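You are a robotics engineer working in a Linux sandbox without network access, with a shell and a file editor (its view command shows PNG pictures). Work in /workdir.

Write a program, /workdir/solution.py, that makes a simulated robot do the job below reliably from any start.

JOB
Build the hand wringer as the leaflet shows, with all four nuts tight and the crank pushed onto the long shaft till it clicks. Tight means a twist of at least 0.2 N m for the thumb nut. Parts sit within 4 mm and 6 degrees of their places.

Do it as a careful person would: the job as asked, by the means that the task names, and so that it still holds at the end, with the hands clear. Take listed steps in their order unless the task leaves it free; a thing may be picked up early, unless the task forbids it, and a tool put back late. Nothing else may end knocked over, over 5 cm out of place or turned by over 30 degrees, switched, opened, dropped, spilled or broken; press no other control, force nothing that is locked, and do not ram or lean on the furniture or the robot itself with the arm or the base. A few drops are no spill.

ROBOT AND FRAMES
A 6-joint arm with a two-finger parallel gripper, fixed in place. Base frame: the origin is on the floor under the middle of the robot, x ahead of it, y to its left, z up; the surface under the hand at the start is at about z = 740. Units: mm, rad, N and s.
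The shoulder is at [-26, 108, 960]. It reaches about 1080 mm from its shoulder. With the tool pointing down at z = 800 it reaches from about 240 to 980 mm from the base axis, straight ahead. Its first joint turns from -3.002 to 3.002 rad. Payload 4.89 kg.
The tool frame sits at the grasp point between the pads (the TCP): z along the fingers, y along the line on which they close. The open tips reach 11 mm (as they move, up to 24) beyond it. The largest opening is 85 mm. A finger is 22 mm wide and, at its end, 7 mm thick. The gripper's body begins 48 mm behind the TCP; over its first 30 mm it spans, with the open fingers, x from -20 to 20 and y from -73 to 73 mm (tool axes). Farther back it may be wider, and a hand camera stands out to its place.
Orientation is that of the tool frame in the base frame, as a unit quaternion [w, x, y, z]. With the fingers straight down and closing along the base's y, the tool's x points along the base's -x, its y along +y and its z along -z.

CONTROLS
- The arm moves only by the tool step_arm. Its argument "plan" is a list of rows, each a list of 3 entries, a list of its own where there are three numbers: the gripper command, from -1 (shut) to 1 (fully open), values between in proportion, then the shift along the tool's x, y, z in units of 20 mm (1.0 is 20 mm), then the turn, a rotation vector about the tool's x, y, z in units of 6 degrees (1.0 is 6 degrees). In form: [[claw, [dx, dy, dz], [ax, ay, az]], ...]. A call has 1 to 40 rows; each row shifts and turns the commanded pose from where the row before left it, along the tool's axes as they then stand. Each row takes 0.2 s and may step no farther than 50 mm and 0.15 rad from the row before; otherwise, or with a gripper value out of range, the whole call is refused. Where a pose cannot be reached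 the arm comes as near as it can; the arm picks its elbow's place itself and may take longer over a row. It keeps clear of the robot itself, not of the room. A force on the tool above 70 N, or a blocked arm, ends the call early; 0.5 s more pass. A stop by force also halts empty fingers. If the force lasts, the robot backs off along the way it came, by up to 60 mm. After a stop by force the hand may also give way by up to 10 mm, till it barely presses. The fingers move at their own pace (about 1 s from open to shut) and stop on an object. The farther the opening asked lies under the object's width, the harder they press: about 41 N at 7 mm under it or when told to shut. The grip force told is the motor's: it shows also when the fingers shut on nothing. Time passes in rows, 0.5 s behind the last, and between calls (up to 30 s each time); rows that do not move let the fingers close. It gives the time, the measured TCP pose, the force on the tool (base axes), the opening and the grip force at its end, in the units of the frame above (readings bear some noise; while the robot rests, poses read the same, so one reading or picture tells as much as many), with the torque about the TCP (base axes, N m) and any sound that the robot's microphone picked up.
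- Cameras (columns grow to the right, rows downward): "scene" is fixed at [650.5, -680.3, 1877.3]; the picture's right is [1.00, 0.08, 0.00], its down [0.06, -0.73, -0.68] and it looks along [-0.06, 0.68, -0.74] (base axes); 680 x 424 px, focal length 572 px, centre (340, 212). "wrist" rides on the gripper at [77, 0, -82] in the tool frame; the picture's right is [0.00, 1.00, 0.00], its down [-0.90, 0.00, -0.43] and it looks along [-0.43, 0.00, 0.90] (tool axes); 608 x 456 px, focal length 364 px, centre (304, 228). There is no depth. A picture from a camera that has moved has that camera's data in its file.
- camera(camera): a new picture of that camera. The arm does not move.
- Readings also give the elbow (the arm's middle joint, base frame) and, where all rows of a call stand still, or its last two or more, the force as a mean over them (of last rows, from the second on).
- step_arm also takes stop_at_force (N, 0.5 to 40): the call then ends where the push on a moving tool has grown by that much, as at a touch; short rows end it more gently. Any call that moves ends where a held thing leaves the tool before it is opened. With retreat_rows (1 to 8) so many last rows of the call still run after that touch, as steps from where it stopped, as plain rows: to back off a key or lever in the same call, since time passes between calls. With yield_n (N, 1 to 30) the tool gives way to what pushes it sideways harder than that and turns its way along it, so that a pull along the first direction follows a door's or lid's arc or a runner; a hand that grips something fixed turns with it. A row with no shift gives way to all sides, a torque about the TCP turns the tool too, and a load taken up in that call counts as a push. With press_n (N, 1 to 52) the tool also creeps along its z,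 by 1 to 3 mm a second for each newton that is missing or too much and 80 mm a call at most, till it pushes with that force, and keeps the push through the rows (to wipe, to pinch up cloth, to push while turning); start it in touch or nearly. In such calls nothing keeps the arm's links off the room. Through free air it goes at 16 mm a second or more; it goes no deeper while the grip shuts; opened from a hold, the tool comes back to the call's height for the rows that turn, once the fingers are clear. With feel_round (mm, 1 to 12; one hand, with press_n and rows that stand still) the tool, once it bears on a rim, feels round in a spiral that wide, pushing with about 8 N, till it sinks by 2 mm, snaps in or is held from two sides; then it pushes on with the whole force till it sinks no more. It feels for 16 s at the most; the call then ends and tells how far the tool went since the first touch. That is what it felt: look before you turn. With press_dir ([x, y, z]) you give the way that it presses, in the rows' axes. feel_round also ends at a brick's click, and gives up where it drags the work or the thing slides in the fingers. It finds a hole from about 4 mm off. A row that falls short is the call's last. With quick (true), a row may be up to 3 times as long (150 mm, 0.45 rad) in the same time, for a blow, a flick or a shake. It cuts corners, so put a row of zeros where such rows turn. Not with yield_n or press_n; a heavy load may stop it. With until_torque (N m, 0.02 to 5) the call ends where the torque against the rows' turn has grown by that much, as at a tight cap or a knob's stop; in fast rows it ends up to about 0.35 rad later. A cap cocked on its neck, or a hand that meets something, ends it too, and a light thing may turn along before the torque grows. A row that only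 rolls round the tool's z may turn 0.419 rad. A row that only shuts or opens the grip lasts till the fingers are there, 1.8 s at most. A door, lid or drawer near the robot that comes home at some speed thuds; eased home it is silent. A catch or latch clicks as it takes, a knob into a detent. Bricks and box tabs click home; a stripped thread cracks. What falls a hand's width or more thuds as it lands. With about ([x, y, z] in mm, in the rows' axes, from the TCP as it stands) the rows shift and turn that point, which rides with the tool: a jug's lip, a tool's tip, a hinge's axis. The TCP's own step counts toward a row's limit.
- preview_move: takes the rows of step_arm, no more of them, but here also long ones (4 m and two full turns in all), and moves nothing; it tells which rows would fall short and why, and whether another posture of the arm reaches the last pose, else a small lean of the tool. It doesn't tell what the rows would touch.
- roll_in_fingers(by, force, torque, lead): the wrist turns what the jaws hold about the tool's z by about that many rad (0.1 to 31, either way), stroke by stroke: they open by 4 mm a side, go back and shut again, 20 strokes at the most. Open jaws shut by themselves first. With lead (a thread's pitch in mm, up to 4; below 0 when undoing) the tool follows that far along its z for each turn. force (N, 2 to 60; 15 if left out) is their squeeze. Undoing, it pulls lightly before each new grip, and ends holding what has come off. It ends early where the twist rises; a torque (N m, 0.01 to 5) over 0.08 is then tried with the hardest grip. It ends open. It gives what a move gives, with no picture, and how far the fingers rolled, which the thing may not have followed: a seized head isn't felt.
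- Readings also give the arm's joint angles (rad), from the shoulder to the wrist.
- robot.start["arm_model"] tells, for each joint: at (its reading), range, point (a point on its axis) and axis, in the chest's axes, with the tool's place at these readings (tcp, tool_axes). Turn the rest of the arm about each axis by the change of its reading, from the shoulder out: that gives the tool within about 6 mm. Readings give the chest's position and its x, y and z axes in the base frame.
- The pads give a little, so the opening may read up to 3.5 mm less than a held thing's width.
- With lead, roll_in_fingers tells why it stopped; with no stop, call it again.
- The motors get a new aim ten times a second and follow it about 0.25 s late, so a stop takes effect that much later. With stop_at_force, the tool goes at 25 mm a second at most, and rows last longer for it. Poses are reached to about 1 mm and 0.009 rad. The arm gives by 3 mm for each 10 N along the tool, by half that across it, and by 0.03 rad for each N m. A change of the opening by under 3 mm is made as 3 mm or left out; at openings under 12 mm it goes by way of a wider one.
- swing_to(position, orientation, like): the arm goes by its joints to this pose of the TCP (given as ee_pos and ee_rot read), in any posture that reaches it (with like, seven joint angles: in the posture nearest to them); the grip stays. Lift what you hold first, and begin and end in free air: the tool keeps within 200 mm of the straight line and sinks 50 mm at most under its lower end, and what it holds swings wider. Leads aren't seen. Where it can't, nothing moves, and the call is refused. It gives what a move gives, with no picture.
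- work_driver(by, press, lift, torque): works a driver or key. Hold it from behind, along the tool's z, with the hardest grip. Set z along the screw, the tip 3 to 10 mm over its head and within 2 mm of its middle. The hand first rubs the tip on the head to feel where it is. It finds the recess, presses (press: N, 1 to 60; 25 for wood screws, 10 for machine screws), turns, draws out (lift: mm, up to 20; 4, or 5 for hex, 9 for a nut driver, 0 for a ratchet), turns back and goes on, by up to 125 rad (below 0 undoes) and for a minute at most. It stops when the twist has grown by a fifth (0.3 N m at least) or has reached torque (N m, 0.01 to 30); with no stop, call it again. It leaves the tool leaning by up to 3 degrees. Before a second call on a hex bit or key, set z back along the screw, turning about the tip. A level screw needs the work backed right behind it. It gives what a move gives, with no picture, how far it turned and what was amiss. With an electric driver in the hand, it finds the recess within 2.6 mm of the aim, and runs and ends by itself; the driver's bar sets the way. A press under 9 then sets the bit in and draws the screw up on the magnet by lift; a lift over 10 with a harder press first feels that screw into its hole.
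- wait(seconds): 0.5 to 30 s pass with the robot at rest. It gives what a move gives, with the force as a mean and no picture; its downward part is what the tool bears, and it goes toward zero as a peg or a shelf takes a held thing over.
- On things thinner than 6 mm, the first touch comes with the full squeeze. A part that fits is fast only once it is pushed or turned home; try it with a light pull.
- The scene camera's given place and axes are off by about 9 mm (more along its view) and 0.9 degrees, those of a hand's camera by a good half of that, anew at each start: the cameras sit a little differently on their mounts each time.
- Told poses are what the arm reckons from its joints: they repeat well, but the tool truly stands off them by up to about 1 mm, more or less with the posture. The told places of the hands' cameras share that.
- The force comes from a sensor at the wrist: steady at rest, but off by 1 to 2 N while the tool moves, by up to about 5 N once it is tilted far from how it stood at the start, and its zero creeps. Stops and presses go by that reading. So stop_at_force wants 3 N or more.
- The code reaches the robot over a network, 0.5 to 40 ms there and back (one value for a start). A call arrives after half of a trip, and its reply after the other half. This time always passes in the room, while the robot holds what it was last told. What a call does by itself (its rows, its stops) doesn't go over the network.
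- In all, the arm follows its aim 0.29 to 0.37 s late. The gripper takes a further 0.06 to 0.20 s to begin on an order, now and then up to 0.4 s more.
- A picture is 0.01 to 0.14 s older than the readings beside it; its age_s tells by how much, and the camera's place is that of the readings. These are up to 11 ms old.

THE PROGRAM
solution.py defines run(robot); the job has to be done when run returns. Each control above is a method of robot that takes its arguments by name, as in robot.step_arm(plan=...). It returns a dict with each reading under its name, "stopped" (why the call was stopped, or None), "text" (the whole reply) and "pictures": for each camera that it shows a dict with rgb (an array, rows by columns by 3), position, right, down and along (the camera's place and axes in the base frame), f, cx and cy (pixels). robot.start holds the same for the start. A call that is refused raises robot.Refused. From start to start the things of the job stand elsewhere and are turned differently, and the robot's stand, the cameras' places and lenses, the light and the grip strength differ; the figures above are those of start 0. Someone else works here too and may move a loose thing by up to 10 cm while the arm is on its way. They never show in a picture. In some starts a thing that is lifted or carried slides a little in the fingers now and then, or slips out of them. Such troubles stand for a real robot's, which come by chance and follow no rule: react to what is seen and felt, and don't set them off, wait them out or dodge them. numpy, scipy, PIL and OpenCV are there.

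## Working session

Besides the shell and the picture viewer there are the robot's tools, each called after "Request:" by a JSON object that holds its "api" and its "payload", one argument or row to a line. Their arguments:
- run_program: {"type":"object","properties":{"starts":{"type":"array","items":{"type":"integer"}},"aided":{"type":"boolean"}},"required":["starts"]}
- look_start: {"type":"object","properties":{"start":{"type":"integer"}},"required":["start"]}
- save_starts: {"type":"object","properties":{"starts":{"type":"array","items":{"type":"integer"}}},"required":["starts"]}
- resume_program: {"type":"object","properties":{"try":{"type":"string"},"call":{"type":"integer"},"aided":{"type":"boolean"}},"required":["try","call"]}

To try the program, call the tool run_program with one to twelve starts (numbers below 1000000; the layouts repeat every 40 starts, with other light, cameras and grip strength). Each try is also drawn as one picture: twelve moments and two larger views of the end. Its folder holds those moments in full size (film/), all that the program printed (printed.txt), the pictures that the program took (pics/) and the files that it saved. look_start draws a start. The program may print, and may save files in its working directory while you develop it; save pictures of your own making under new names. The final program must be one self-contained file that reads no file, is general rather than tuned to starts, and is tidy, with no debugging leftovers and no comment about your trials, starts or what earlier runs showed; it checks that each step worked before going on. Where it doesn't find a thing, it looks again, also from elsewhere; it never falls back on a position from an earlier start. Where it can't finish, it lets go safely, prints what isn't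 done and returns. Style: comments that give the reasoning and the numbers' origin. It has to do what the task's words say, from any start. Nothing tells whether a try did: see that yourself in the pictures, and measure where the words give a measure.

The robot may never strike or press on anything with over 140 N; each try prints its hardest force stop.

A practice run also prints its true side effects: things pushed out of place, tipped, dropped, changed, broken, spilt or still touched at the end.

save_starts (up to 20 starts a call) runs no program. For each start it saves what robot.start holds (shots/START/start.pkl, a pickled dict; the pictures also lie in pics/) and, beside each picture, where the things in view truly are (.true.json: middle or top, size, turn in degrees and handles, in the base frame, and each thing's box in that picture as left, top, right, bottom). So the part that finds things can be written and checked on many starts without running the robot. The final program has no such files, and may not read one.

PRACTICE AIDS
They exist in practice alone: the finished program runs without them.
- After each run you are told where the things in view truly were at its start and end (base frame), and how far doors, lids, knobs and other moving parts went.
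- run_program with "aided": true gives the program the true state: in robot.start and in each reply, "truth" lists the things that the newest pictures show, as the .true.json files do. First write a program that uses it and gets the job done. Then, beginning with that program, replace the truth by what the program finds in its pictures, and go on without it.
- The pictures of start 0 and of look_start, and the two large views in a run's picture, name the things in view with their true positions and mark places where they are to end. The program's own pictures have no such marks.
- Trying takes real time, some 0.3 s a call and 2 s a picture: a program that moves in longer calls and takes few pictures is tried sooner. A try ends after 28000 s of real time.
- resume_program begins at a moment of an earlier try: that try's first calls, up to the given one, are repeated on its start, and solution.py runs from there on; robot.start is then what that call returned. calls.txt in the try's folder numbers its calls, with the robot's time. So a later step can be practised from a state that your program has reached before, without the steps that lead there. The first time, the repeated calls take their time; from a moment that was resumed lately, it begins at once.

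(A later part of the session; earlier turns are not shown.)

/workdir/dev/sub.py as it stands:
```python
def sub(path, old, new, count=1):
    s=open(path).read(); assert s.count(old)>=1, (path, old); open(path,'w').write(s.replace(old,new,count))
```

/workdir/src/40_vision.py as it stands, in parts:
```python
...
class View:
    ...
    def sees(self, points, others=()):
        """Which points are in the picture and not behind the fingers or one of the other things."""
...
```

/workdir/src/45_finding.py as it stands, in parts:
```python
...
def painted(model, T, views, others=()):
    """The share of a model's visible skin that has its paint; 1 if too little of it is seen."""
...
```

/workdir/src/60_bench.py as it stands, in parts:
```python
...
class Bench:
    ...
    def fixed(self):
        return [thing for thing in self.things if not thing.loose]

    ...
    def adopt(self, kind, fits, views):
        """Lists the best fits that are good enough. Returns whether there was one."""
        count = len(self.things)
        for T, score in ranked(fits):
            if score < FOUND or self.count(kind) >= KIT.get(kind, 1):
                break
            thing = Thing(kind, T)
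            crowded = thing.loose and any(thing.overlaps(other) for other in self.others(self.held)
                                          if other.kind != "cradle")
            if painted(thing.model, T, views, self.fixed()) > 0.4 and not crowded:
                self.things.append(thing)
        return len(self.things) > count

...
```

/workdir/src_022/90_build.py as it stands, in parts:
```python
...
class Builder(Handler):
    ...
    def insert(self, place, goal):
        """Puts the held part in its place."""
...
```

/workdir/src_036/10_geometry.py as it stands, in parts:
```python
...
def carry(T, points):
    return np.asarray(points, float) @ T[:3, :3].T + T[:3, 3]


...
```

```bash
cd /workdir && cat src/85_handle.py src/90_build.py src/99_run.py
```

```text
# --------------------------------------------------------------------------------------------
# Taking parts and putting them down
# --------------------------------------------------------------------------------------------

# How far a part may sit from where it was gripped (tool axes): as a rule by the arm's millimetre.
# If it slides, it goes along the pads and turns between them, but hardly any other way.
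AS_GRIPPED, SLID = (1, 0.5, 1, 0.01, 0.015, 0.01), (4, 0.5, 4, 0.01, 0.1, 0.01)


class Handler(Planner):
    def fetch(self, place):
        """Takes a part for this place; returns the pose it is to get there. A part that lies too
        far off or too cramped for the hold that its place needs is first moved to a free spot,
        and so is one that the growing stack would put out of reach."""
        for _ in range(14):
            if self.lost_at is not None or not self.loose(place.kind):
                self.find_again()
            if not self.loose(place.kind):
                raise Trouble(f"the {place.kind} is not found")
            if any(self.move(thing, its_place) for thing, its_place in self.stranded()):
                continue
            plan = self.plan(place)
            if plan is not None:
                if self.take(*plan[:3]):
                    return plan[3]
            elif not any(self.move(thing, place) for thing in self.loose(place.kind)):
                self.failed = []
                self.strike_off(self.loose(place.kind)[0])  # a new look may show it lying otherwise
                raise Trouble(f"no hold on the {place.kind} is in reach")
        raise Trouble(f"the {place.kind} could not be taken")

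    def move(self, thing, place):
        """Brings a part to a better spot on the table. Returns False if there is no way to."""
        plan = self.plan_righting(thing) if thing.tumbled else self.plan_move(thing, place)
        if plan is None and thing.kind in LENGTH and not thing.laid:
            plan = self.plan_rescue(thing)
        if plan is not None and self.take(*plan[:3]):
            self.set_down(plan[3])
        return plan is not None

    def take(self, thing, T, hold):
        """Grips and lifts a thing. Returns False, with nothing moved, if the plan is outdated."""
        arm, turned = self.arm, inv(thing.T) @ T
        arm.opening = hold.opening
        self.go(back(T @ hold.T, STAND_OFF))
        views = [self.picture()]
        if not self.shows(views[0], thing):
            views += self.look_down_at(thing.middle, 0, 240)
        self.review(views)
        self.check_way_up(thing, views[-1:])
        moved, T = np.any(np.greater(gap(T, thing.T @ turned), (1, 0.03))), thing.T @ turned
        if thing not in self.things or (moved and not self.can_take(self.room(thing), T, hold)):
            return False
        self.lay, thing.T, grip = thing.T, T, T @ hold.T
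        self.go(back(grip, STAND_OFF))
        # All of the way in is felt, since somebody may move a thing at any moment.
        if not (arm.line(grip, step=5, stop_at_force=8) and self.shut_on(thing, hold)):
            arm.line(back(grip, STAND_OFF))
            self.failed.append(grip)
            self.strike_off(thing)
            raise Trouble(f"the fingers did not get hold of the {thing.kind}")
        if not arm.line(up(grip, LIFT), step=7, stop_at_force=25):
            raise Trouble(f"the {thing.kind} did not come up ({arm.stopped})")
        return True

    def shut_on(self, thing, hold):
        """Shuts the fingers, and opens them again unless they stop at the thing's width."""
        arm = self.arm
        arm.set_opening(max(hold.width - 9, 0))  # the full squeeze
        arm.rest()
        # Rubber gives by 4 mm; on nothing, the fingers go on to the opening asked.
        if not max(hold.width - 6, 0.8) < arm.width < hold.width + 2.5:
            arm.set_opening(hold.opening)
            return False
        self.held, self.hold = thing, hold
        self.in_hand, arm.grasp = inv(arm.T) @ thing.T, arm.width
        return True

    def measure(self, view):
        """Finds how the held part sits in the fingers."""
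        held = self.held
        pads = view.tool @ shift(Z * (tip_reach(self.hold.width) - PINCH))

        def fitted(swing, reach, freedom):
            T = pads @ turn(Y * swing) @ inv(pads) @ held.T
            return fit(held.model, T, [view], (), reach, freedom, inv(T) @ pads)

        # One view tells little along its line of sight, so a slide has to fit clearly better.
        T, score = fitted(0, 1.5, AS_GRIPPED)
        score += 0.04
        for swing in rad([0, 6, -6, 13, -13, 20, -20, 28, -28]):
            if swing == 0 or score < 0.64:
                T, score = best_of([(T, score), fitted(swing, 3.0, SLID)])
        if score < FOUND - 0.05:
            raise Trouble(f"the {held.kind} is not seen in the fingers")
        held.T, self.in_hand = T, inv(view.tool) @ T

    def let_go(self, spare=10):
        self.arm.set_opening(min(self.hold.width + spare, FULL_OPENING))
        self.arm.rest(2)
        self.held, self.in_hand = None, None

    def set_down(self, spot):
        """Puts the held part on the table."""
        arm, thing = self.arm, self.held
        self.go(up(spot @ inv(self.in_hand), LIFT))
        with contextlib.suppress(Trouble):  # the table is felt in any case
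            self.measure(self.picture())
        tool = spot @ inv(self.in_hand)
        if arm.line(up(tool, 8), step=6, stop_at_force=6):
            arm.line(up(tool, -3), step=1, stop_at_force=4)
        thing.T, thing.laid = spot, True
        self.let_go(self.hold.opening - self.hold.width)
        arm.line(back(arm.aim, 45))

    def put_aside(self):
        """Puts the held part on any free spot, lying as it did before it was taken."""
        room = self.room()
        hand = room.using(self.hold.opening)
        for spot in self.free_spots(room, self.held.kind, self.lay):
            tool = spot @ inv(self.in_hand)
            if (hand.is_clear(tool, 1.5) and hand.is_clear(back(tool, 45), 5)
                    and self.way_to(up(tool, LIFT))):
                return self.set_down(spot)
        raise Trouble(f"there is no free spot for the {self.held.kind}")

    def free_hand(self):
        """After trouble: sets a part down that is still held, or strikes off a fallen one."""
        if self.held and self.arm.grasp:
            with contextlib.suppress(Slip):
                self.put_aside()
        if self.held:
            self.held.T = self.arm.T @ self.in_hand
            self.strike_off(self.held)
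            self.held, self.in_hand = None, None
            self.arm.line(up(self.arm.aim, 40), step=8, stop_at_force=10)
# --------------------------------------------------------------------------------------------
# Building
# --------------------------------------------------------------------------------------------

TIGHT = 0.35  # N m: well over the task's 0.2, and under the 0.5 at which the pads slip


class Slide:
    """The straight way of a held part onto its seat."""

    def __init__(self, arm, seated, axis, part):
        """seated: the tool's pose at its end. part: the part as it will sit there."""
        self.arm, self.seated, self.axis, self.part = arm, seated, axis, part
        self.guided = False  # whether the fingers held the part all the way

    def at(self, height):
        return up(self.seated, height, self.axis)

    @property
    def height(self):
        return (self.arm.T[:3, 3] - self.seated[:3, 3]) @ self.axis

    def wiggle(self, radius):
        """Leans on what is in the way with some 6 N and circles, so that the part can slip in."""
        pressed, middle, poses = self.at(self.height - 2), self.part.middle, []
        circle = np.tile(ring((0, 0, 0), self.axis, radius, 8), (3, 1))
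        for t, offset in zip(np.linspace(0, 1, len(circle)), circle):
            # The turn is out of step with the circle and moves the part's ends half as far.
            angle = 0.5 * radius / self.part.model.size * np.sin(4.2 * np.pi * t)
            growth = 0.4 + 0.6 * t
            poses.append(shift(middle + growth * offset) @ turn(self.axis * growth * angle)
                         @ shift(-middle) @ pressed)
        self.arm.follow(poses + [pressed] * 2)

    def work_down(self, height, beyond=0.0):
        """Lowers the part gently to a height. Returns whether it got there."""
        for radius in (1.8, 2.4, 3.5, None):
            self.arm.line(self.at(height - beyond), step=1, stop_at_force=7)
            if self.height < height + 2:
                return True
            if radius:
                self.wiggle(radius)
        return False

    def lower(self, ledges, lowest):
        """Brings the part down, slowly wherever it may catch. Returns whether it got down."""
        for ledge in ledges + [lowest]:
            if self.height > ledge + 9:
                self.arm.line(self.at(ledge + (3 if ledge else 8)), step=5, stop_at_force=10)
            if not self.work_down(max(ledge - 4, lowest), 0 if ledge else 3):
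                return False
        return True

    def settle(self):
        """The pan may have come down on a rib. So it is moved to and fro till it meets the ribs,
        which it does once it has dropped in: pushed by the loose fingers across the wall that
        they straddle, then drawn along that wall."""
        arm, loose, across = self.arm, self.arm.opening, self.seated[:3, 1]
        for direction, opening in ((across, loose), (np.cross(Z, across), 0)):
            start, slack = arm.aim, max(opening - PAN_WALL, 0) / 2
            for way in (direction, -direction):
                arm.set_opening(opening)
                arm.line(shift(way * (slack + 7)) @ start, step=1.5, stop_at_force=5)
                reached = way @ (arm.T - start)[:3, 3]
                arm.line(shift(way * (reached - slack - PAN_PLAY)) @ start)
                arm.set_opening(loose)

    def click_home(self):
        """Works the crank onto its shaft and pushes, 10 N harder each time, till it clicks."""
        self.arm.heard = ""
        if not self.lower([BORE_DEPTH], BORE_DEPTH - 9):
            return False
        for _ in range(4):  # beyond 40 N the hub slides in the fingers
            self.arm.line(self.at(min(self.height, 0) - 18), step=1, stop_at_force=10)
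            if "snap" in self.arm.heard or "click" in self.arm.heard:
                self.arm.line(self.at(self.height - 1.5))  # a last 5 N, so that it is fully home
                self.arm.line(self.at(self.height))
                return True
        return False


class Builder(Handler):
    tight = False  # whether all four nuts are

    # ---- putting a part in ----

    def marks_for(self, place, goal, tool):
        """What the part goes onto, and the tool's poses from which the camera sees that."""
        F = self.frame.T
        if place.kind == "pan" or place.kind in ROLLERS:  # ribs and grooves take up a millimetre
            return [], []
        if place.kind == "crank":
            return [Thing("shaft end", F @ shift((SHAFT_END, 0, LEVEL["crank"])))], []
        if place.kind == "buffer":
            marks = [min((thing for thing in self.things if thing.kind == "upper block"),
                         key=lambda thing: gap(thing.T, goal)[0])]
            nearest = 0
        else:
            holes = carry(goal, [centre for centre, _, _ in self.held.model.holes])
            tips = [tip for tip in carry(F, grid((-STUD_X, STUD_X), (-STUD_Y, STUD_Y), [STUD_TOP]))
                    if np.linalg.norm((holes - tip)[:, :2], axis=1).min() < 3]
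            along = carry(inv(tool), tips)[:, 0]
            nearest = along.max()
            marks = [Thing("stud tip", pose(F[:3, :3], tip))
                     for tip, x in zip(tips, along) if x > nearest - 5]
        # The tool stands aside along its x, so that the part does not hide the nearest stud or pin.
        wanted = {"top bar": 50, "buffer": 30, "nut": 35}.get(place.kind, 58)
        return marks, [tool @ shift(offset) for offset in (X * (nearest - wanted), Y * 24, -Y * 24)]

    def sight(self, place, goal):
        """Looks at the held part and its place in one picture, so that the arm's and the camera's
        errors cancel. Returns the way in."""
        axis = self.axis_of(place)
        tool = up(goal @ inv(self.in_hand), place.above, axis)
        marks, stands = self.marks_for(place, goal, tool)
        room = self.room().using(self.arm.width, self.held.model, self.in_hand)
        self.go(next((T for T in stands if room.is_clear(T, 6)), tool))
        view = self.picture()
        self.measure(view)
        hiding = [self.held] + ([self.frame] if place.kind == "buffer" else [])
        freedom = (2, 2, 2 * (place.kind == "crank"), 0, 0, 0)  # the roller has play along its axis
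        fits = [(mark, *fit(mark.model, mark.T, [view], hiding, 2.0, freedom)) for mark in marks]
        offsets = [T[:3, 3] - mark.T[:3, 3] for mark, T, score in fits if score > 0.45]
        offset = np.mean(offsets, 0) if offsets else np.zeros(3)
        seated = shift(offset) @ goal @ inv(self.in_hand)
        if not self.can_put(self.room().using(self.hold.width + 8), place, seated, leeway=3.5):
            raise Trouble(f"the {place.kind} has shifted too far in the fingers")
        return Slide(self.arm, seated, axis, Thing(place.kind, goal))

    def put_on(self, place, goal):
        """Brings the held part onto its seat, lets go and draws back. Returns the way it went."""
        arm = self.arm
        slide = Slide(arm, goal @ inv(self.in_hand), self.axis_of(place), Thing(place.kind, goal))
        try:
            for _ in range(3):
                slide = self.sight(place, goal)
                self.go(slide.at(place.above))
                if (slide.click_home() if place.kind == "crank"
                        else slide.lower(place.ledges, self.lowest(place, slide.seated))):
                    break
                arm.line(slide.at(place.above), step=5)
            else:
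                raise Trouble(f"the {place.name} does not go on")
        except Slip:  # over its place it may well have dropped in; the check will tell
            if place.kind == "crank" or np.linalg.norm((arm.T - slide.seated)[:2, 3]) > 45:
                raise
        self.held.T = self.frame.T @ place.T if place.kind == "crank" else goal  # a crank swings
        slide.guided = arm.grasp is not None
        self.let_go()
        if slide.guided and place.kind == "pan":
            slide.settle()
        below = up(arm.aim, -min(slide.height, place.above), slide.axis)
        arm.line(self.way_out(place, below), step=12)
        return slide

    def is_seated(self, place, thing, goal, guided):
        """Finds a part that was put in, on its seat or stuck on the way there."""
        seat, views = up(goal, THREAD * (place.kind == "nut")), [self.picture()]
        for heading in (50, -50, None):
            heights = [0] if heading else np.arange(0, place.above - 10, 5)
            T, score = best_of(fit(thing.model, up(seat, height), views, self.others(thing), 2.0,
                                   (2, 2, 5, 0.03, 0.03, 0.03)) for height in heights)
            raised = (carry(T, thing.model.corners) - carry(seat, thing.model.corners))[:, 2]
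            on_rib = place.kind == "pan" and max(raised.max(), np.ptp(raised)) > RIB_HEIGHT / 2
            # The task allows 4 mm and 6 degrees, and the frame is located to about 1 mm.
            if score > SURE and np.all(np.less(gap(seat, T), (3, rad(4)))) and not on_rib:
                thing.T = goal
                return True
            if heading:
                views += self.look_at(seat[:3, 3], yaw_of(self.frame.T) + rad(90 + heading), 300)
        # An empty place scores up to 0.56, which will do only for a part that was felt to go in.
        if score < (FOUND - 0.1 if guided and place.kind != "nut" else SURE):
            self.strike_off(thing)
            raise Trouble(f"the {place.name} is not at its place")
        thing.T = T
        return False

    def take_back(self, place, thing, slide):
        """Grips a part that has stuck and lifts it off again, if the fingers get at it."""
        arm, offset = self.arm, twist(slide.part.T, thing.T)[:3]
        offset[2] = max(offset[2], self.lowest(place, slide.seated))
        above = shift(offset * (1, 1, 0)) @ slide.at(place.above)
        arm.opening = self.hold.width + 10
        self.go(above)
        if arm.line(shift(offset) @ slide.seated, step=3, stop_at_force=8):
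            self.shut_on(thing, self.hold)
        arm.line(above, step=5)

    def fill(self, place):
        """Fetches a part and puts it in its place, anew if it does not come down on its seat."""
        goal = self.fetch(place)
        thing = self.held
        for attempt in range(3):
            if self.held:
                slide = self.put_on(place, goal)
            # The crank has clicked; it is looked at when it has swung out.
            place.done = place.kind == "crank" or self.is_seated(place, thing, goal, slide.guided)
            if place.done or attempt == 2:  # then the parts that follow may still press it down
                break
            self.take_back(place, thing, slide)
        thing.loose, place.thing = False, thing
        if place.kind == "pan":
            thing.model = MODELS["open pan"]
        if place.kind == "top bar" and place.done:  # at this height it has a close stack under it
            for below in self.places[1:self.places.index(place)]:
                below.done = True

    # ---- the nuts ----

    def stroke_for(self, place):
        """(the angle, the nut's pose at its start, the hold) of the longest stroke on a nut.

        The hand turns about the stud, so it may lean as the reach demands; roll_in_fingers could
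        only turn about the tool's own axis.
        """
        room, seat = self.room(place.thing).using(36), self.frame.T @ place.T
        step, best = rad(5), (0, None, None)
        for lean in LEANS[abs(LEANS) < rad(31)]:
            hold = Hold(Z * 11, Y, 24.0, lean, spare=12)
            grips = [seat @ turn(-Z * i * step) @ hold.T for i in range(72)]
            free = [all(room.is_clear(up(grip, h), 1.5) for h in (0, 30)) for grip in grips]
            for first in range(72):  # 285 degrees at most, which the wrist turns without unwinding
                count = next((i for i in range(58) if not free[(first + i) % 72]), 58) - 1
                if count * step > best[0]:
                    best = count * step, seat @ turn(-Z * first * step), hold
            if best[0] > rad(90):
                break
        if best[0] < rad(20):
            raise Trouble(f"the {place.name} cannot be turned")
        return best

    def screw(self, place, angle, firmly):
        """Turns a nut on by an angle, stroke by stroke. Returns the angle after which it was
        tight, or None."""
        arm, start = self.arm, place.turned
        span, seat, hold = self.stroke_for(place)
        if firmly and place.flats is not None:
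            # The pads find a flat every 45 degrees. Begun on one, the hand's turn is the nut's.
            skip = (yaw_of(seat @ hold.T) - place.flats) % rad(45)
            if span - skip > rad(30):
                span, seat = span - skip, seat @ turn(-Z * skip)
        # A pure roll may be three times as fast as other rows. But the stop by torque comes late in
        # fast rows, and counts from the call's start; so a firm stroke is slow and one call long.
        fast = 0.13 if hold.lean else 0.39
        step = 0.05 if firmly else fast
        strokes = int(np.ceil(angle / min(span, (Arm.MAX_ROWS - 4) * step)))

        def way(first, last, step):  # the buffers give by about a millimetre
            height = max(THREAD - PITCH * place.turned / (2 * np.pi), -1)
            return [up(seat @ turn(-Z * yaw) @ hold.T, height)
                    for yaw in np.r_[spaced([first], [last], step)[:, 0], last]]

        arm.opening, grip = hold.opening, way(0, 0, step)[0]
        self.go(up(grip, 25))
        if not arm.line(grip, step=4, stop_at_force=8):
            arm.line(up(grip, 25))
            raise Trouble(f"the fingers do not get onto the {place.name}")
        for stroke in range(strokes):
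            if stroke:
                arm.follow(way(angle / strokes, 0, fast))
            idle = arm.torque[2]
            arm.set_opening(0 if firmly else hold.width - 3)
            # Pads that shut beside a flat already twist the nut, one way or the other.
            before, twisted = arm.T, arm.torque[2] - idle
            arm.follow(way(0, angle / strokes, step), until_torque=max(TIGHT - twisted, 0.15))
            turned = -rotvec(arm.T @ inv(before))[2]
            place.turned += turned if turned > -0.2 else turned + 2 * np.pi
            # Weak pads may slip before the stop; the twist that they keep up then counts.
            tight = "torque" in (arm.stopped or "") or arm.torque[2] - idle > TIGHT - 0.05
            place.flats = yaw_of(arm.T) + rad(7) * tight  # less the pads' give
            gripped = abs(arm.width - hold.width) < 3 and arm.squeeze > 5
            arm.set_opening(hold.opening)
            if tight or not gripped:
                break
        arm.line(up(arm.aim, 30))
        if not gripped:
            raise Trouble(f"the {place.name} is not felt between the fingers")
        return place.turned - start if tight else None

    def tighten(self, nuts):
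        """Goes round crosswise, a good quarter turn at a time, until no nut gives any more: each
        one that is tightened presses the buffer together and so eases its neighbour."""
        firm_rounds = 0
        for _ in range(16):
            angles = [self.persist(self.screw, place, 1.75, True) for place in nuts]
            firm_rounds = 0 if None in angles else firm_rounds + 1
            self.tight = firm_rounds > 0
            if firm_rounds > 4 or (firm_rounds > 1 and max(angles) < rad(22)):
                return

    # ---- the crank ----

    def find_crank(self, place):
        """Looks at the crank on its shaft; returns its angle from hanging straight down."""
        F, crank, views = self.frame.T, place.thing, []
        seat = F @ place.T
        for heading in (160, 110, 210):
            views += self.look_at(carry(seat, X * 30), yaw_of(F) + rad(heading), 300)
            T, score = best_of(fit(crank.model, seat @ turn(X * angle), views, self.others(crank),
                                   4.0, (3, 2, 2, 0.2, 0.02, 0.02))
                               for angle in rad(np.arange(0, 360, 12)))
            if score > FOUND and gap(seat, T)[0] < 5:
                crank.T, angle = T, rotvec(inv(seat) @ T)[0]
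                place.done = abs(angle) < rad(5)
                return angle
        place.done = False
        raise Trouble("the crank is not seen on its shaft")

    def hang_crank(self, place):
        """The leaflet shows the crank hanging down, but friction stops its swing some degrees
        short. The half-open fingers lead its handle the rest of the way."""
        arm, angle = self.arm, self.find_crank(place)
        if abs(angle) < rad(3):
            return
        room = self.room(place.thing).using(45)
        handle = [carry(self.frame.T @ place.T @ turn(X * a), (HUB_LENGTH + 40, 0, -CRANK_THROW))
                  for a in spaced([angle], [0], 0.06)[:, 0]]
        for lean, side in itertools.product(LEANS[:7], (-1, 1)):
            hold = Hold(np.zeros(3), side * Y, 21, lean, -20)
            way = [pose(self.frame.T[:3, :3], point) @ hold.T for point in handle]
            if all(room.is_clear(T, 2) for T in way + [back(way[0], 50), back(way[-1], 50)]):
                arm.opening = 45
                self.go(back(way[0], 50))
                if arm.line(way[0], step=5, stop_at_force=6):
                    arm.set_opening(26)
                    arm.follow(way + way[-1:] * 2, stop_at_force=10)
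                    arm.set_opening(21.5)
                    arm.set_opening(45)
                arm.line(back(arm.aim, 50))
                if abs(self.find_crank(place)) > rad(4):
                    raise Trouble("the crank does not hang straight down")
                return

    # ---- the whole job ----

    def persist(self, step, *arguments):
        """Does a step; after trouble it frees the hand and tries again. A slip comes by chance
        and says little about the next attempt, so it counts half."""
        patience = 10
        while True:
            try:
                self.free_hand()
                return step(*arguments)
            except Trouble as trouble:
                patience -= 1 if isinstance(trouble, Slip) else 2
                if patience <= 0:
                    raise
                print(f"Trying again, since {trouble}.")

    def run_down(self, place):
        """Spins a nut down till it is a quarter turn short of the bar."""
        angle = 2 * np.pi * (THREAD / PITCH - 0.25)
        self.screw(place, max(angle - place.turned, 0.1), firmly=False)

    def build(self):
        self.persist(self.survey)
        nuts = [place for place in self.places if place.kind == "nut"]
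        for place in self.places:
            self.persist(self.fill, place)
            if place in nuts:
                self.persist(self.run_down, place)
            if place is nuts[-1]:
                self.tighten(nuts)
        self.persist(self.hang_crank, self.places[-1])

    def withdraw(self):
        """Sets down what is held, on the table or else on what lies below; takes the hand up."""
        arm = self.arm
        with contextlib.suppress(Trouble):
            self.free_hand()
        with contextlib.suppress(Trouble):
            if self.held:
                arm.line(up(arm.aim, self.table - arm.aim[2, 3]), step=3, stop_at_force=5)
                self.let_go()
                arm.line(back(arm.aim, 45))
            self.go(self.room().raised(arm.aim, self.table + STUD_TOP + 100))

    def undone(self):
        return ([f"the {place.name} is not in its place" for place in self.places if not place.done]
                + ["the nuts are not tight"] * (not self.tight))
def run(robot):
    builder = Builder(robot)
    try:
        builder.build()
    except Trouble as trouble:
        print(f"Stopping, since {trouble}.")
    builder.withdraw()
    undone = builder.undone()
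    print("Not done: " + "; ".join(undone) + "." if undone else "The wringer is built.")
```

View /workdir/view/x.png

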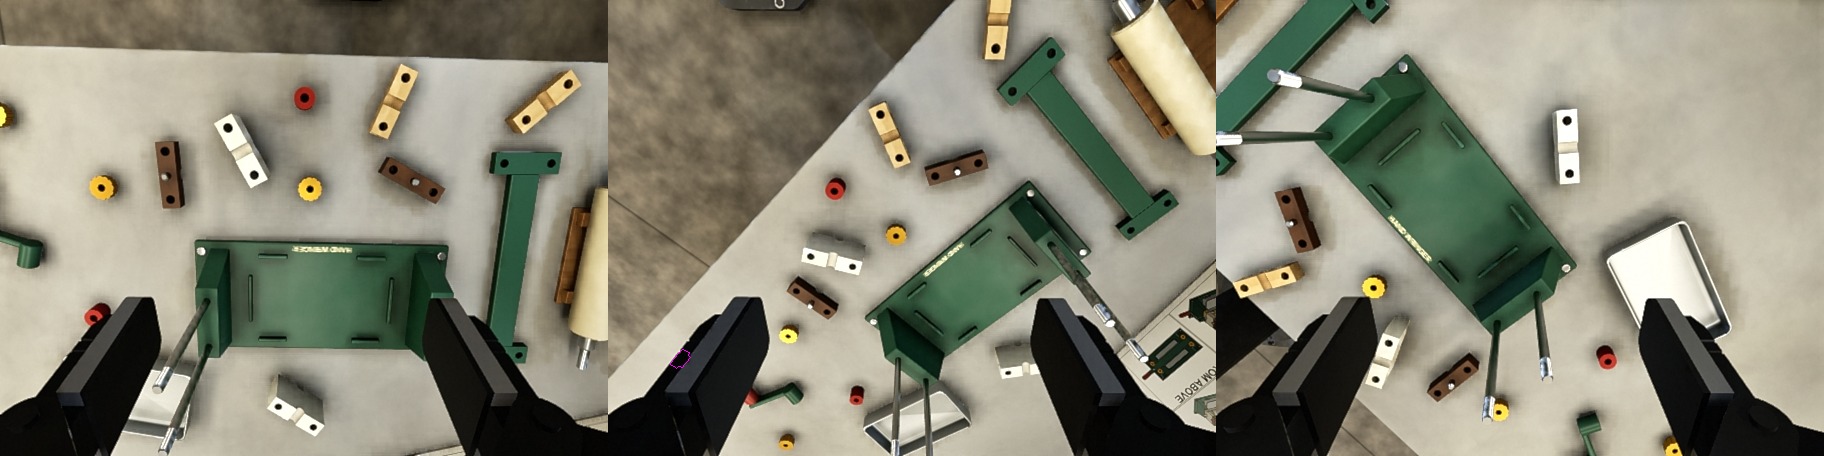

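```bash
cd /workdir && python - <<'E'
import sys; sys.path.insert(0,'dev')
from sub import sub
sub('src/60_bench.py','''            if painted(thing.model, T, views, self.fixed()) > 0.4 and not crowded:
''','''            seen = max(view.sees(carry(T, thing.model.corners)).mean() for view in views)
            if seen > 0.2 and painted(thing.model, T, views, self.fixed()) > 0.4 and not crowded:
''')
E
cat src/20_parts.py src/30_arm.py src/50_plan.py
```

```text
# --------------------------------------------------------------------------------------------
# The kit. All sizes are measured on the parts, by triangulation with the hand camera.
# The frame's own axes: x along it to the right (the crank's side in the leaflet), y to the back,
# z up from the table. Parts have their origin under their middle; rollers and crank on their axis.
# --------------------------------------------------------------------------------------------

STUD_X, STUD_Y, STUD_TOP = 120.0, 26.0, 208.0
SHOULDER = 187.0  # here the stud's thinner thread ends; a hole that is 0.5 mm off catches on it
PLATE_TOP, PEDESTAL_TOP = 8.0, 75.0
RIB_HEIGHT, PAN_PLAY = 6.0, 2.0  # ribs on the frame's plate fence the pan in, this closely
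HEIGHT = {"lower block": 18.0, "middle block": 44.0, "upper block": 18.0, "buffer": 20.0,
          "top bar": 12.0, "nut": 16.0, "pan": 26.0}
BLOCKS = ("lower block", "middle block", "upper block")
ROLLERS = ("drive roller", "pressure roller")
PAN_WALL = 3.0  # with the bead on its rim
BORE = 5.6  # the radius of the blocks' half bores
PIN_HEIGHT = 11.0  # the upper block's pin, which takes the buffer
SHAFT_END = 162.0  # the long shaft's end, from the middle of the drive roller
CRANK_THROW, HUB_LENGTH, CRANK_PLATE = 66.0, 27.0, 6.5
BORE_DEPTH = 20.5  # the crank goes this far onto the shaft
PITCH, THREAD = 1.25, 7.0  # M8; a nut slides down till it is this far over the bar

# The stack on each pedestal. A roller's axis lies in the joint between two blocks.
LEVEL = {"pan": PLATE_TOP, "lower block": PEDESTAL_TOP}
LEVEL["drive roller"] = LEVEL["middle block"] = PEDESTAL_TOP + HEIGHT["lower block"]
LEVEL["pressure roller"] = LEVEL["upper block"] = LEVEL["middle block"] + HEIGHT["middle block"]
LEVEL["buffer"] = LEVEL["upper block"] + HEIGHT["upper block"]
LEVEL["top bar"] = LEVEL["buffer"] + HEIGHT["buffer"]
LEVEL["nut"] = LEVEL["top bar"] + HEIGHT["top bar"]
LEVEL["crank"] = LEVEL["drive roller"] - 1  # the 10 mm shaft lies at the bottom of a 12 mm bore

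# The leaflet is a 420 x 305 mm card that leans back; its 4 x 3 panels are framed in black.
LEAFLET_UP = np.array([0, np.sin(rad(29.5)), np.cos(rad(29.5))])
PANEL_COLUMNS, PANEL_ROWS = np.linspace(-201, 201, 5), np.linspace(8, 272, 4)


def frame_model():
    solids = [box((-148.5, 148.5), (-69, 69), (0, PLATE_TOP), "green")]
    for side in (-1, 1):
        xs = (side * 108.5, side * 131.5)
        solids.append(Solid(np.vstack([grid(xs, (-61.5, 61.5), [PLATE_TOP]),
                                       grid(xs, (-40, 40), [PEDESTAL_TOP])]), "green"))
        solids += [lathe((side * STUD_X, y, 0), Z, [(PEDESTAL_TOP, 4), (STUD_TOP - 1, 4),
                                                    (STUD_TOP, 3)], "steel")
                   for y in (-STUD_Y, STUD_Y)]
        ribs = (PLATE_TOP, PLATE_TOP + RIB_HEIGHT)
        solids.append(box((side * 82, side * 85.5), (-30, 30), ribs, "green"))
        solids += [box((side * 40, side * 74.5), (s * 52, s * 55.5), ribs, "green")
                   for s in (-1, 1)]
    return Model(solids)


def block_model(kind, paint):
    top = HEIGHT[kind]
    solids = [box((-36, 36), (-10, 10), (0, top), paint)]
    if kind == "upper block":
        solids.append(lathe((0, 0, top), Z, [(0, 3.5), (PIN_HEIGHT - 1.5, 3.5), (PIN_HEIGHT, 2.2)],
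                            "steel"))
    holes = [((x, 0, z), axis, 4.5) for x in (-STUD_Y, STUD_Y) for z, axis in ((top, Z), (0, -Z))]
    if kind == "lower block":  # only its half bore tells which way up it belongs
        return Model(solids, holes + [((0, s * 10, top), s * Y, BORE) for s in (-1, 1)],
                     [grid([s * BORE], (-10, 10), [top]) for s in (-1, 1)])
    return Model(solids, holes)


def roller_model(paint, right_end):
    origin, shaft = (0, 0, 0), [(-135, 4), (-134, 5), (right_end - 1, 5), (right_end, 4)]
    return Model([lathe(origin, X, [(-86, 20), (-84, 22), (84, 22), (86, 20)], paint),
                  lathe(origin, X, [(-109, 5.5), (-106, 9), (106, 9), (109, 5.5)], "steel"),
                  lathe(origin, X, shaft, "steel")])


def bar_model():
    zs = (0, HEIGHT["top bar"])
    return Model([box((-109, 109), (-15.3, 15.3), zs, "green")]
                 + [box((s * 108, s * 132), (-36, 36), zs, "green") for s in (-1, 1)],
                 [((x, y, zs[1]), Z, 4.5) for x in (-STUD_X, STUD_X) for y in (-STUD_Y, STUD_Y)])


def pan_model():
    """160 x 100 mm over a 2.5 mm bead that runs round the rim; the tub counts as filled."""
    def outline(radius, z):
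        return [(x + radius * np.cos(a), y + radius * np.sin(a), z)
                for i, (x, y) in enumerate(((72, 42), (-72, 42), (-72, -42), (72, -42)))
                for a in rad(90 * i + np.array([0, 45, 90]))]

    rim = np.array(outline(6.5, 24.5))
    beads = [Solid(np.vstack([ring(end, unit(b - a), 1.25, 12) for end in (a, b)]), "line")
             for a, b in zip(rim, np.roll(rim, 1, 0))]
    return Model([Solid(outline(5, 0) + outline(6.5, 2) + outline(6.5, 24.5), "steel")] + beads)


def open_pan_model():
    """The pan as a floor and four walls, for when other parts may have fallen into it."""
    zs = (0, HEIGHT["pan"])
    return Model([box((-78, 78), (-48, 48), (0, 1), "steel")]
                 + [box((s * 77.5, s * 80), (-48, 48), zs, "steel") for s in (-1, 1)]
                 + [box((-78, 78), (s * 47.5, s * 50), zs, "steel") for s in (-1, 1)])


def crank_model():
    """As it hangs on the shaft: the bore's mouth at the origin, the hub along x, the arm down."""
    rear, handle = HUB_LENGTH, (HUB_LENGTH, 0, -CRANK_THROW)
    return Model([lathe((0, 0, 0), X, [(0, 10.8), (rear, 10.8)], "green"),
                  box((rear - CRANK_PLATE, rear), (-7, 7), (0, -CRANK_THROW - 8.5), "green"),
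                  lathe(handle, X, [(0, 7.5), (5, 10.6), (53.5, 10.6), (58.5, 7.5)], "red")],
                 [((0, 0, 0), -X, 5.2)])


def leaflet_model():
    """The card and the fold behind it; the origin is the middle of its lower edge."""
    top = 305 * LEAFLET_UP
    return Model([Solid([(x, y, z) for x in (-210, 210)
                         for y, z in ((0, 0), (top[1], top[2]), (top[1] + 20, 0))], "card")])


MODELS = {
    "frame": frame_model(),
    "stud tip": Model([lathe((0, 0, 0), Z, [(-30, 4), (-1, 4), (0, 3)], "steel")]),
    "shaft end": Model([lathe((0, 0, 0), X, [(-28, 5), (-1, 5), (0, 4)], "steel")]),
    "leaflet": leaflet_model(),
    "cradle": Model([box((-57, 57), (-42, 42), (0, 6), "wood")]  # the half under one roller
                    + [box((s * 38, s * 54), (-28, 28), (6, 15), "wood") for s in (-1, 1)]),
    "pan": pan_model(),
    "open pan": open_pan_model(),
    "lower block": block_model("lower block", "tan"),
    "middle block": block_model("middle block", "white"),
    "upper block": block_model("upper block", "brown"),
    "drive roller": roller_model("cream", SHAFT_END),
    "pressure roller": roller_model("grey", 135),
    "buffer": Model([lathe((0, 0, 0), Z, [(0, 10.7), (20, 10.7)], "red")],
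                    [((0, 0, 20), Z, 4.3), ((0, 0, 0), -Z, 4.3)]),
    "top bar": bar_model(),
    "nut": Model([lathe((0, 0, 0), Z, [(5, 12.7), (16, 12.7)], "brass"),
                  lathe((0, 0, 0), Z, [(0, 8.5), (5, 8.5)], "brass")],
                 [((0, 0, 16), Z, 3.9), ((0, 0, 0), -Z, 3.9)]),
    "crank": crank_model(),
}
KIT = {"pan": 1, "lower block": 2, "drive roller": 1, "middle block": 2, "pressure roller": 1,
       "upper block": 2, "buffer": 2, "top bar": 1, "nut": 4, "crank": 1}

# The turns about their x in which the small parts can stay after a fall. At 50 degrees a nut rests
# on the rims of its collar and its head.
TUMBLES = {**dict.fromkeys(("middle block", "upper block", "buffer"), rad([90])),
           "lower block": rad([90, 180]), "nut": rad([50, 90, 180])}


def lying(kind, tilt):
    """The pose of a part on a level at z = 0, turned about its x."""
    return up(turn(X * tilt), -carry(turn(X * tilt), MODELS[kind].corners)[:, 2].min())


def rests(kind, fallen):
    """The ways a part may lie. As laid out, the rollers are in a cradle and the crank on a side."""
    if kind == "crank":
        return [lying(kind, np.pi / 2), lying(kind, -np.pi / 2)]
    if kind in ROLLERS:
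        return [shift(Z * 28)] + [lying(kind, 0)] * fallen
    return [np.eye(4)] + [lying(kind, tilt) for tilt in TUMBLES.get(kind, []) if fallen]


def levelled(kind, T):
    """A part's pose, turned by the least that lets it rest on a level."""
    top = max((T[:3, :3] @ rest[2, :3] for rest in rests(kind, True)), key=lambda top: top[2])
    return turn(unit(np.cross(top, Z)) * np.arccos(min(top[2], 1))) @ T


class Thing:
    """One thing on the table, in the fingers or in the wringer."""

    def __init__(self, kind, T):
        self.kind, self.model, self.T = kind, MODELS[kind], T
        self.loose = kind in KIT
        self.laid = False  # whether the hand has put it on a free spot

    @property
    def middle(self):
        return carry(self.T, self.model.middle)

    @property
    def tumbled(self):
        return self.kind in TUMBLES and self.T[2, 2] < np.cos(rad(30))

    def overlaps(self, other):
        """Whether the two would have to be more than 2 mm inside each other."""
        if np.linalg.norm(self.middle - other.middle) > self.model.size + other.model.size:
            return False
        for a, b in ((self, other), (other, self)):
            points = carry(inv(b.T) @ a.T, np.vstack([a.model.skin[0][::3], a.model.middle]))
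            if any(np.any(solid.depth(points) > 2) for solid in b.model.solids):
                return True
        return self.kind == other.kind and np.linalg.norm(self.middle - other.middle) < 15
# --------------------------------------------------------------------------------------------
# The arm: kinematics, the shape of the hand, and moves
# --------------------------------------------------------------------------------------------

FULL_OPENING = 85.0


def tip_reach(opening):
    """How far the finger tips reach beyond the TCP: they swing on 57 mm links (11 to 24 mm)."""
    return np.sqrt(57.15 ** 2 - (opening / 2 - 4.9) ** 2) - 32.6


@lru_cache(maxsize=None)
def hand_spheres(opening):
    """Spheres (x, y, z, radius) in the tool frame that fill the hand, measured in pictures."""
    half, tip = opening / 2, tip_reach(opening)
    elbow = (half + 25.5, tip - 50)  # where the outer link meets the finger
    crank = (61 + 0.04 * opening, -69 - 0.2 * opening)  # its upper end
    rows = []

    def bar(a, b, half_width, radius):
        """A link from a to b (y, z) on either side."""
        across = max(half_width - radius, 0)
        for y, z in spaced(a, b, 1.2 * radius):
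            for x in spaced([-across], [across], 1.3 * radius)[:, 0]:
                rows.extend([(x, y, z, radius), (x, -y, z, radius)])

    bar((half + 3.6, tip - 3.3), (half + 3.6, tip - 35), 11.3, 3.6)  # pad
    bar((half + 7, tip - 10), (half + 7, tip - 40), 8, 4.5)  # its backing
    bar((half + 8, tip - 45), elbow, 15, 7)
    bar(elbow, crank, 14, 7)
    bar((half + 8, tip - 45), (13, -77), 19.5, 7)  # inner link
    bar((6, -58), (55, -80), 15, 10)  # palm
    bar((6, -76), (50, -92), 16, 13)
    rows += [(x, y, -116, 14) for x, y, _ in ring((0, 0, 0), Z, 25, 12)]  # body, 75 mm across
    rows += [(0, 0, z, 41) for z in range(-140, -250, -18)]
    rows += [(*c, 10) for c in grid((-47, -39), (-8, 8), (-93, -104, -115))]  # box opposite camera
    rows += [(*c, 13) for c in grid((76, 87), (-5, 5), (-95, -107))]  # camera housing
    rows += [(x, 0, z, 9) for x, z in spaced((40, -122), (68, -110), 10)]
    return np.array(rows)


def finger_model(opening):
    """What the fingers hide from the hand camera, 1.5 mm oversize, in the tool frame."""
    half, tip = opening / 2, tip_reach(opening)
    solids = []
    for s in (-1, 1):
        solids.append(box((-12.5, 12.5), (s * (half - 0.8), s * (half + 12)),
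                          (tip + 1.5, tip - 40), "black"))
        solids.append(Solid(np.vstack([
            grid((-16, 16), (s * half, s * (half + 33)), (tip - 38, tip - 55)),
            grid((-21, 21), (s * 5, s * 72), [-75])]), "black"))
    return Model(solids)


class Kinematics:
    """Closed-form kinematics, elbow up, with the link lengths that the robot reports."""

    def __init__(self, start):
        model = start["arm_model"]
        points = np.array(model["point"]) + start["chest position"]
        self.base = points[0]
        sideways = np.array(model["axis"][1])
        self.upper = np.linalg.norm(np.cross(points[3] - points[1], sideways))
        self.fore = np.linalg.norm(points[4] - points[3])
        self.side_near = (points[4] - self.base) @ sideways
        self.side = (points[5] - self.base) @ sideways
        wrist_axis, tool_axis = np.array(model["axis"][5]), np.array(model["axis"][6])
        self.wrist = abs((points[6] - points[5]) @ wrist_axis)
        self.tool = (np.add(model["tcp"], start["chest position"]) - points[5]) @ tool_axis
        # Keep off the joint ends, the stretched elbow and the folded wrist.
        self.limits = np.array(model["range"])[[0, 1, 3, 4, 5, 6]] + (0.1, -0.1)
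        self.limits[2], self.limits[4] = (0.16, 2.6), (0.4, 2.74)

    def joints(self, T, slack=0.0):
        """Joint angles for a tool pose, or None where it is out of reach."""
        z = T[:3, 2]
        wrist = T[:3, 3] - self.tool * z - self.base
        distance = np.hypot(wrist[0], wrist[1])
        if distance < 270 - 400 * slack:  # nearer, the hand meets the robot's own stand
            return None
        pan = np.arctan2(wrist[1], wrist[0]) - np.arcsin(self.side / distance)
        out = np.array([np.cos(pan), np.sin(pan), 0])
        # The second wrist joint's axis is square to the tool's and lies in the arm's plane.
        lean = np.arctan2(z @ out, -z[2])
        link = np.cos(lean) * out + np.sin(lean) * Z
        r, h = wrist @ out - self.wrist * np.cos(lean), wrist[2] - self.wrist * np.sin(lean)
        bend = (r * r + h * h - self.upper ** 2 - self.fore ** 2) / (2 * self.upper * self.fore)
        if abs(bend) > 1 + slack:
            return None
        elbow = np.arccos(min(bend, 1))
        lift = np.arctan2(r, h) - np.arctan2(self.fore * np.sin(elbow),
                                             self.upper + self.fore * np.cos(elbow))
        q = np.array([pan, lift, elbow, lift + elbow + lean,
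                      np.arccos(np.clip(z[1] * out[0] - z[0] * out[1], -1, 1)),
                      np.arctan2(-T[:3, 1] @ -link, T[:3, 0] @ -link)])
        inside = np.all(q > self.limits[:, 0] - slack) and np.all(q < self.limits[:, 1] + slack)
        return q if inside else None

    def links(self, q):
        """The elbow, the first wrist joint, and the directions across the arm and along its end."""
        out = np.array([np.cos(q[0]), np.sin(q[0]), 0])
        across = np.array([-out[1], out[0], 0])
        upper, fore, link = (np.sin(a) * out + np.cos(a) * Z
< truncated lines 297-310 >
....links(q)
        along, end = unit(wrist - elbow), wrist - 8 * across
        second = wrist + (self.side - self.side_near) * across
        chains = ((elbow, wrist - 90 * along, 9, 52), (end - 60 * along, end + 5 * along, 3, 68),
                  (wrist + 50 * across, second, 4, 43),
                  (second - 22 * link, second + (self.wrist + 12) * link, 6, 43))
        return np.vstack([np.c_[np.linspace(a, b, count), np.full(count, radius)]
                          for a, b, count, radius in chains])


class Arm:
    """Moves the tool along given poses and keeps the newest readings."""

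    MAX_ROWS = 40
    NOISE = np.repeat([0.5, 0.004], 3)  # how far stiction leaves the tool off the commanded pose

    def __init__(self, robot):
        self.robot = robot
        self.kinematics = Kinematics(robot.start)
        self.read(robot.start)
        self.aim = self.T  # the commanded pose
        self.doubt = np.diag(self.NOISE ** 2)  # its covariance
        self.opening = self.width  # the opening that is asked for
        self.grasp = None  # the opening that was read when the fingers shut on a part
        self.heard = ""

    def read(self, reply):
        w, x, y, z = reply["ee_rot"]
        self.T = pose(Rotation.from_quat([x, y, z, w]).as_matrix(), reply["ee_pos"])
        self.force = np.array(reply.get("mean force") or reply["contact_force"], float)
        self.torque = np.array(reply["torque"], float)
        self.width, self.squeeze = reply["grip_width"], reply["finger_force"]
        self.stopped, self.text = reply["stopped"], reply["text"]

    def follow(self, poses, **options):
        """One row to each pose. Returns False if a stop ended the move early."""
        for first in range(0, len(poses), self.MAX_ROWS):
            way = [self.aim] + poses[first:first + self.MAX_ROWS]
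            claw = float(np.clip(2 * self.opening / FULL_OPENING - 1, -1, 1))
            steps = [inv(A) @ B for A, B in zip(way, way[1:])]
            plan = [[claw, np.round(step[:3, 3] / 20, 7).tolist(),
                     np.round(rotvec(step) / rad(6), 7).tolist()] for step in steps]
            try:
                self.read(self.robot.step_arm(plan=plan, **options))
            except self.robot.Refused as refusal:
                raise Trouble(f"a move was refused ({refusal})") from None
            self.heard += " ".join(line for line in self.text.splitlines() if "heard" in line)
            kept = self.reckon(way)
            if self.grasp and ("left the tool" in self.text
                               or self.width < self.grasp - min(3, self.grasp / 2)):
                self.grasp = None
                raise Slip("the part has left the fingers")
            if self.stopped or not kept:
                return False
        return True

    def reckon(self, way):
        """Keeps track of the commanded pose, from which the rows count but which is not told.

        A Kalman filter: since rows go along the tool's axes, a tenth of a degree that is reckoned
        wrongly grows to a millimetre on a long move. Returns whether the tool kept to the way.
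        """
        self.aim = way[-1]
        if self.stopped:  # it is left on the line of a row, as far along as the tool got
            passed = [(blend(A, B, t), twist(A, B)) for A, B in zip(way, way[1:])
                      for t in np.linspace(0, 1, 11) if np.any(A != B)] or [(self.aim, np.zeros(6))]
            self.aim, row = min(passed,
                                key=lambda p: np.linalg.norm(twist(p[0], self.T) / self.NOISE))
            self.doubt = self.doubt + 9 * np.outer(row, row)
        spreading = np.eye(6)
        spreading[:3, 3:] = np.cross(np.eye(3), self.aim[:3, 3] - way[0][:3, 3]).T
        self.doubt = spreading @ self.doubt @ spreading.T + np.diag((self.NOISE / 6) ** 2)
        # The arm gives by 0.3 mm for each N and by 0.03 rad for each N m.
        noise = self.NOISE + np.repeat([0.3 * np.linalg.norm(self.force),
                                        0.03 * np.linalg.norm(self.torque)], 3)
        miss, spread = twist(self.aim, self.T), self.doubt + np.diag(noise ** 2)
        if "now the measured one" in self.text or np.any(abs(miss) > 5 * np.sqrt(np.diag(spread))):
            self.aim, self.doubt = self.T, np.diag((2 * noise) ** 2)
            return False
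        gain = self.doubt @ np.linalg.inv(spread)
        step, self.doubt = gain @ miss, self.doubt - gain @ self.doubt
        self.aim = pose((turn(step[3:]) @ self.aim)[:3, :3], self.aim[:3, 3] + step[:3])
        return True

    def towards(self, T, step):
        """Poses on the straight way to T, at most step apart."""
        distance, angle = gap(self.aim, T)
        count = max(1, int(np.ceil(max(distance / step, angle / 0.1))))
        return [blend(self.aim, T, (i + 1) / count) for i in range(count)]

    def line(self, T, step=15.0, **options):
        return self.follow(self.towards(T, step) + [T, T], **options)

    def set_opening(self, opening):
        self.opening, self.grasp = opening, None
        self.follow([self.aim])

    def rest(self, rows=3):
        """Stands still, which gives the force as a mean."""
        self.follow([self.aim] * rows)
# --------------------------------------------------------------------------------------------
# Keeping clear
# --------------------------------------------------------------------------------------------

LIFT = 35.0  # how high a part is lifted to be carried


class Room:
    """The things that a move has to keep clear of, and the part that the fingers hold."""

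    SLACK = 0.17  # a move may begin beyond the joint limits that plans keep to, even stretched

    def __init__(self, kinematics, things, table, floor=None):
        """floor: a height to keep the whole hand above."""
        self.kinematics, self.table, self.floor = kinematics, table, floor
        skins = [carry(thing.T, thing.model.skin[0]) for thing in things]
        self.tree = cKDTree(np.vstack(skins + [np.zeros((1, 3))]), balanced_tree=False)
        self.hand = hand_spheres(FULL_OPENING)

    def using(self, opening, load=None, in_hand=None):
        """The same room for a hand with this opening, and with a load posed in the tool frame."""
        room = copy.copy(self)
        room.hand = hand_spheres(round(opening))
        if load is not None:
            points = carry(in_hand, load.skin[0])
            points = points[np.unique(np.round(points / 6), axis=0, return_index=True)[1]]
            room.hand = np.vstack([room.hand, np.c_[points, np.full(len(points), 1.0)]])
        return room

    def clearance(self, T, slack=0.0, enough=30.0):
        """The least gap at this tool pose, up to what is enough; far below zero out of reach."""
        q = self.kinematics.joints(T, slack)
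        if q is None:
            return -1000.0
        spheres = np.vstack([np.c_[carry(T, self.hand[:, :3]), self.hand[:, 3]],
                             self.kinematics.spheres(q)])
        above = spheres[:, 2] - spheres[:, 3] - (self.floor or self.table)
        # Pads and load work right at the table, whose height is known far better than any place.
        above[spheres[:, 3] < 5] += 10
        least, sizes = min(above.min(), enough), np.digitize(spheres[:, 3], (5, 16))
        for size in range(3):  # by size, since the search is the faster the shorter its reach
            centres, radii = np.hsplit(spheres[sizes == size], [3])
            reach = max(least + radii.max(), 0.1)
            distances = self.tree.query(centres, distance_upper_bound=reach)[0]
            least = min(least, (distances - radii[:, 0]).min())
        return least

    def is_clear(self, T, margin, slack=0.0):
        return self.clearance(T, slack, margin) >= margin

    def raised(self, T, height):
        """The pose lifted to a height, and drawn towards the base as far as the reach demands."""
        lifted = shift(Z * max(height - T[2, 3], 0)) @ T
        inwards = unit((self.kinematics.base - T[:3, 3]) * (1, 1, 0))
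        for drawn in range(0, 300, 15):
            if self.kinematics.joints(shift(inwards * drawn) @ lifted) is not None:
                return shift(inwards * drawn) @ lifted
        return lifted

    def lowered(self, T, spot, height):
        """The pose over a spot, with the lowest point of hand and load this far off the table."""
        lowest = (self.hand[:, :3] @ T[2, :3] - self.hand[:, 3]).min()
        return pose(T[:3, :3], (*spot[:2], self.table + height - lowest))

    def halfway(self, A, B):
        """The pose midway between two, turned as the joints go."""
        qa, qb = (self.kinematics.joints(T, self.SLACK) for T in (A, B))
        middle = blend(A, B, 0.5)
        if qa is not None and qb is not None:
            middle[:3, :3] = self.kinematics.tool_pose((qa + qb) / 2)[:3, :3]
        return middle

    def escape(self, T):
        """Poses that lead out of a tight spot: up, and aside to where the gap is widest."""
        way, steps = [T], 15 * unit(grid((-1, 0, 1), (-1, 0, 1), (0, 1)))
        for _ in range(20):
            way.append(max((shift(step) @ way[-1] for step in steps),
                           key=lambda P: self.clearance(P) + 0.1 * min(P[2, 3], self.table + 260)))
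        return way[2::2]

    def leg(self, A, B, step):
        """Poses from A to B, slow at both ends so that the lagging arm cuts no corner; or None."""
        distance, angle = gap(A, B)
        if distance < 0.5 and angle < 0.005:
            return []
        qa, qb = self.kinematics.joints(A, self.SLACK), self.kinematics.joints(B, 0.09)
        if qa is None or qb is None:
            return None
        least = max(distance / step, abs(qb - qa).max() / 0.12)
        # Straight if the reach allows, else as the joints go; in more rows if some are too long.
        for bowed, more in itertools.product((False, True), (1, 1.2, 1.5, 2.2)):
            speeds = np.r_[0.35, 0.7, np.ones(int(least * more)), 0.7, 0.35]
            poses = []
            for t in np.cumsum(speeds)[:-1] / speeds.sum():
                T = self.kinematics.tool_pose(qa + t * (qb - qa))
                poses.append(T if bowed else pose(T[:3, :3], A[:3, 3] + t * (B - A)[:3, 3]))
            if (all(self.kinematics.joints(T, 0.05) is not None for T in poses)
                    and all(np.all(np.less(gap(a, b), (step + 1, 0.14)))
                            for a, b in zip([A] + poses, poses + [B]))):
                return poses + [B]
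        return None


class Route:
    """The search for a clear way from A to B."""

    def __init__(self, room, A, B):
        self.room, self.A, self.B = room, A, B
        self.ends = [(T, room.clearance(T, room.SLACK)) for T in (A, B)]

    def clear(self, T, margin):
        """Near its ends the way cannot be clearer than they are."""
        allowed = [clearance - 1 + 0.1 * np.linalg.norm((T - end)[:3, 3])
                   for end, clearance in self.ends]
        return self.room.is_clear(T, min(margin, *allowed), self.room.SLACK)

    def through(self, vias, margin, step):
        """Poses that lead from the first via through the others, or None if that is not clear."""
        if not all(self.clear(T, margin) for T in vias):
            return None
        poses = vias[:1]
        for a, b in zip(vias, vias[1:]):
            leg = self.room.leg(a, b, step)
            if leg is None:
                return None
            for T in leg:
                distance, angle = gap(poses[-1], T)
                count = int((distance + 150 * angle) / 22) + 1
                if not all(self.clear(blend(poses[-1], T, (i + 1) / count), margin)
                           for i in range(count)):
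                    return None
                poses.append(T)
        return poses[1:]

    def overhead(self, step):
        """A way that passes over whatever is in between, or None."""
        room, A, B = self.room, self.A, self.B

        def escapes():
            yield [A], [B]
            yield room.escape(A), [B]
            yield room.escape(A), room.escape(B)[::-1]

        def ways():
            # Longer ways pass over the height of any loose part, since one may have been moved.
            near = np.linalg.norm((A - B)[:2, 3]) < 40
            yield [] if near else [room.raised(T, room.table + 100) for T in (A, B)]
            for out, home in escapes():
                top = max(out[-1][2, 3], home[0][2, 3])
                for height in [top] + [h for h in room.table + np.arange(130, 460, 40) if h > top]:
                    yield out + [room.raised(out[-1], height), room.raised(home[0], height)] + home
            generator = np.random.default_rng(0)
            for _ in range(40):  # detours at random
                yield [room.raised(shift(generator.normal(0, 40, 3) * (1, 1, 0)) @ T,
                                   room.table + generator.uniform(200, 450)) for T in (A, B)]

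        found = (self.through([A, *vias, B], margin, step) for margin in (18, 8) for vias in ways())
        return next((poses for poses in found if poses is not None), None)

    def low(self, inland):
        """A way on which a load stays low till it is beside its goal, or None. What slips from a
        few centimetres stays where it lands; from the studs' height it may bounce off the table.

        inland tells how far spots lie from the table's edge.
        """
        room, A, B = self.room, self.A, self.B
        if A[2, 3] > room.lowered(A, A[:3, 3], 2 * LIFT)[2, 3]:
            return None
        # The foot is where the load rises: near the goal, and the farther inland the higher it is.
        goal = B[:3, 3]
        feet = np.vstack([goal] + [ring(goal, Z, radius, 16) for radius in range(50, 260, 40)])
        rise = max(B[2, 3] - room.lowered(B, goal, LIFT)[2, 3], 0) / 50
        risks = (np.linalg.norm((feet - A[:3, 3])[:, :2], axis=1)
                 + (1.5 + rise) * np.linalg.norm(feet - goal, axis=1)
                 + rise * np.maximum(300 - inland(feet), 0))
        for foot, height in itertools.product(feet[np.argsort(risks)], (LIFT, 2 * LIFT)):
            start, bottom = room.raised(A, A[2, 3] + height - LIFT), room.lowered(B, foot, height)
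            top = pose(B[:3, :3], (*foot[:2], max(bottom[2, 3], B[2, 3])))
            rising = self.through([bottom, top, B], 10, 36)
            if rising is None:
                continue
            half = room.halfway(start, bottom)
            aside = np.cross(Z, unit(bottom[:3, 3] - A[:3, 3]))
            bends = [room.lowered(half, half[:3, 3] + aside * offset, height)
                     for offset in (80, -80, 160, -160, 260, -260)]
            for vias in [[]] + [[bend] for bend in bends if inland(bend[:3, 3]) > 90]:
                # At 11 cm a second, since what falls rolls on at the hand's pace.
                along = self.through([A, start, *vias, bottom], 10, 22)
                if along is not None:
                    return along + rising
        return None
```

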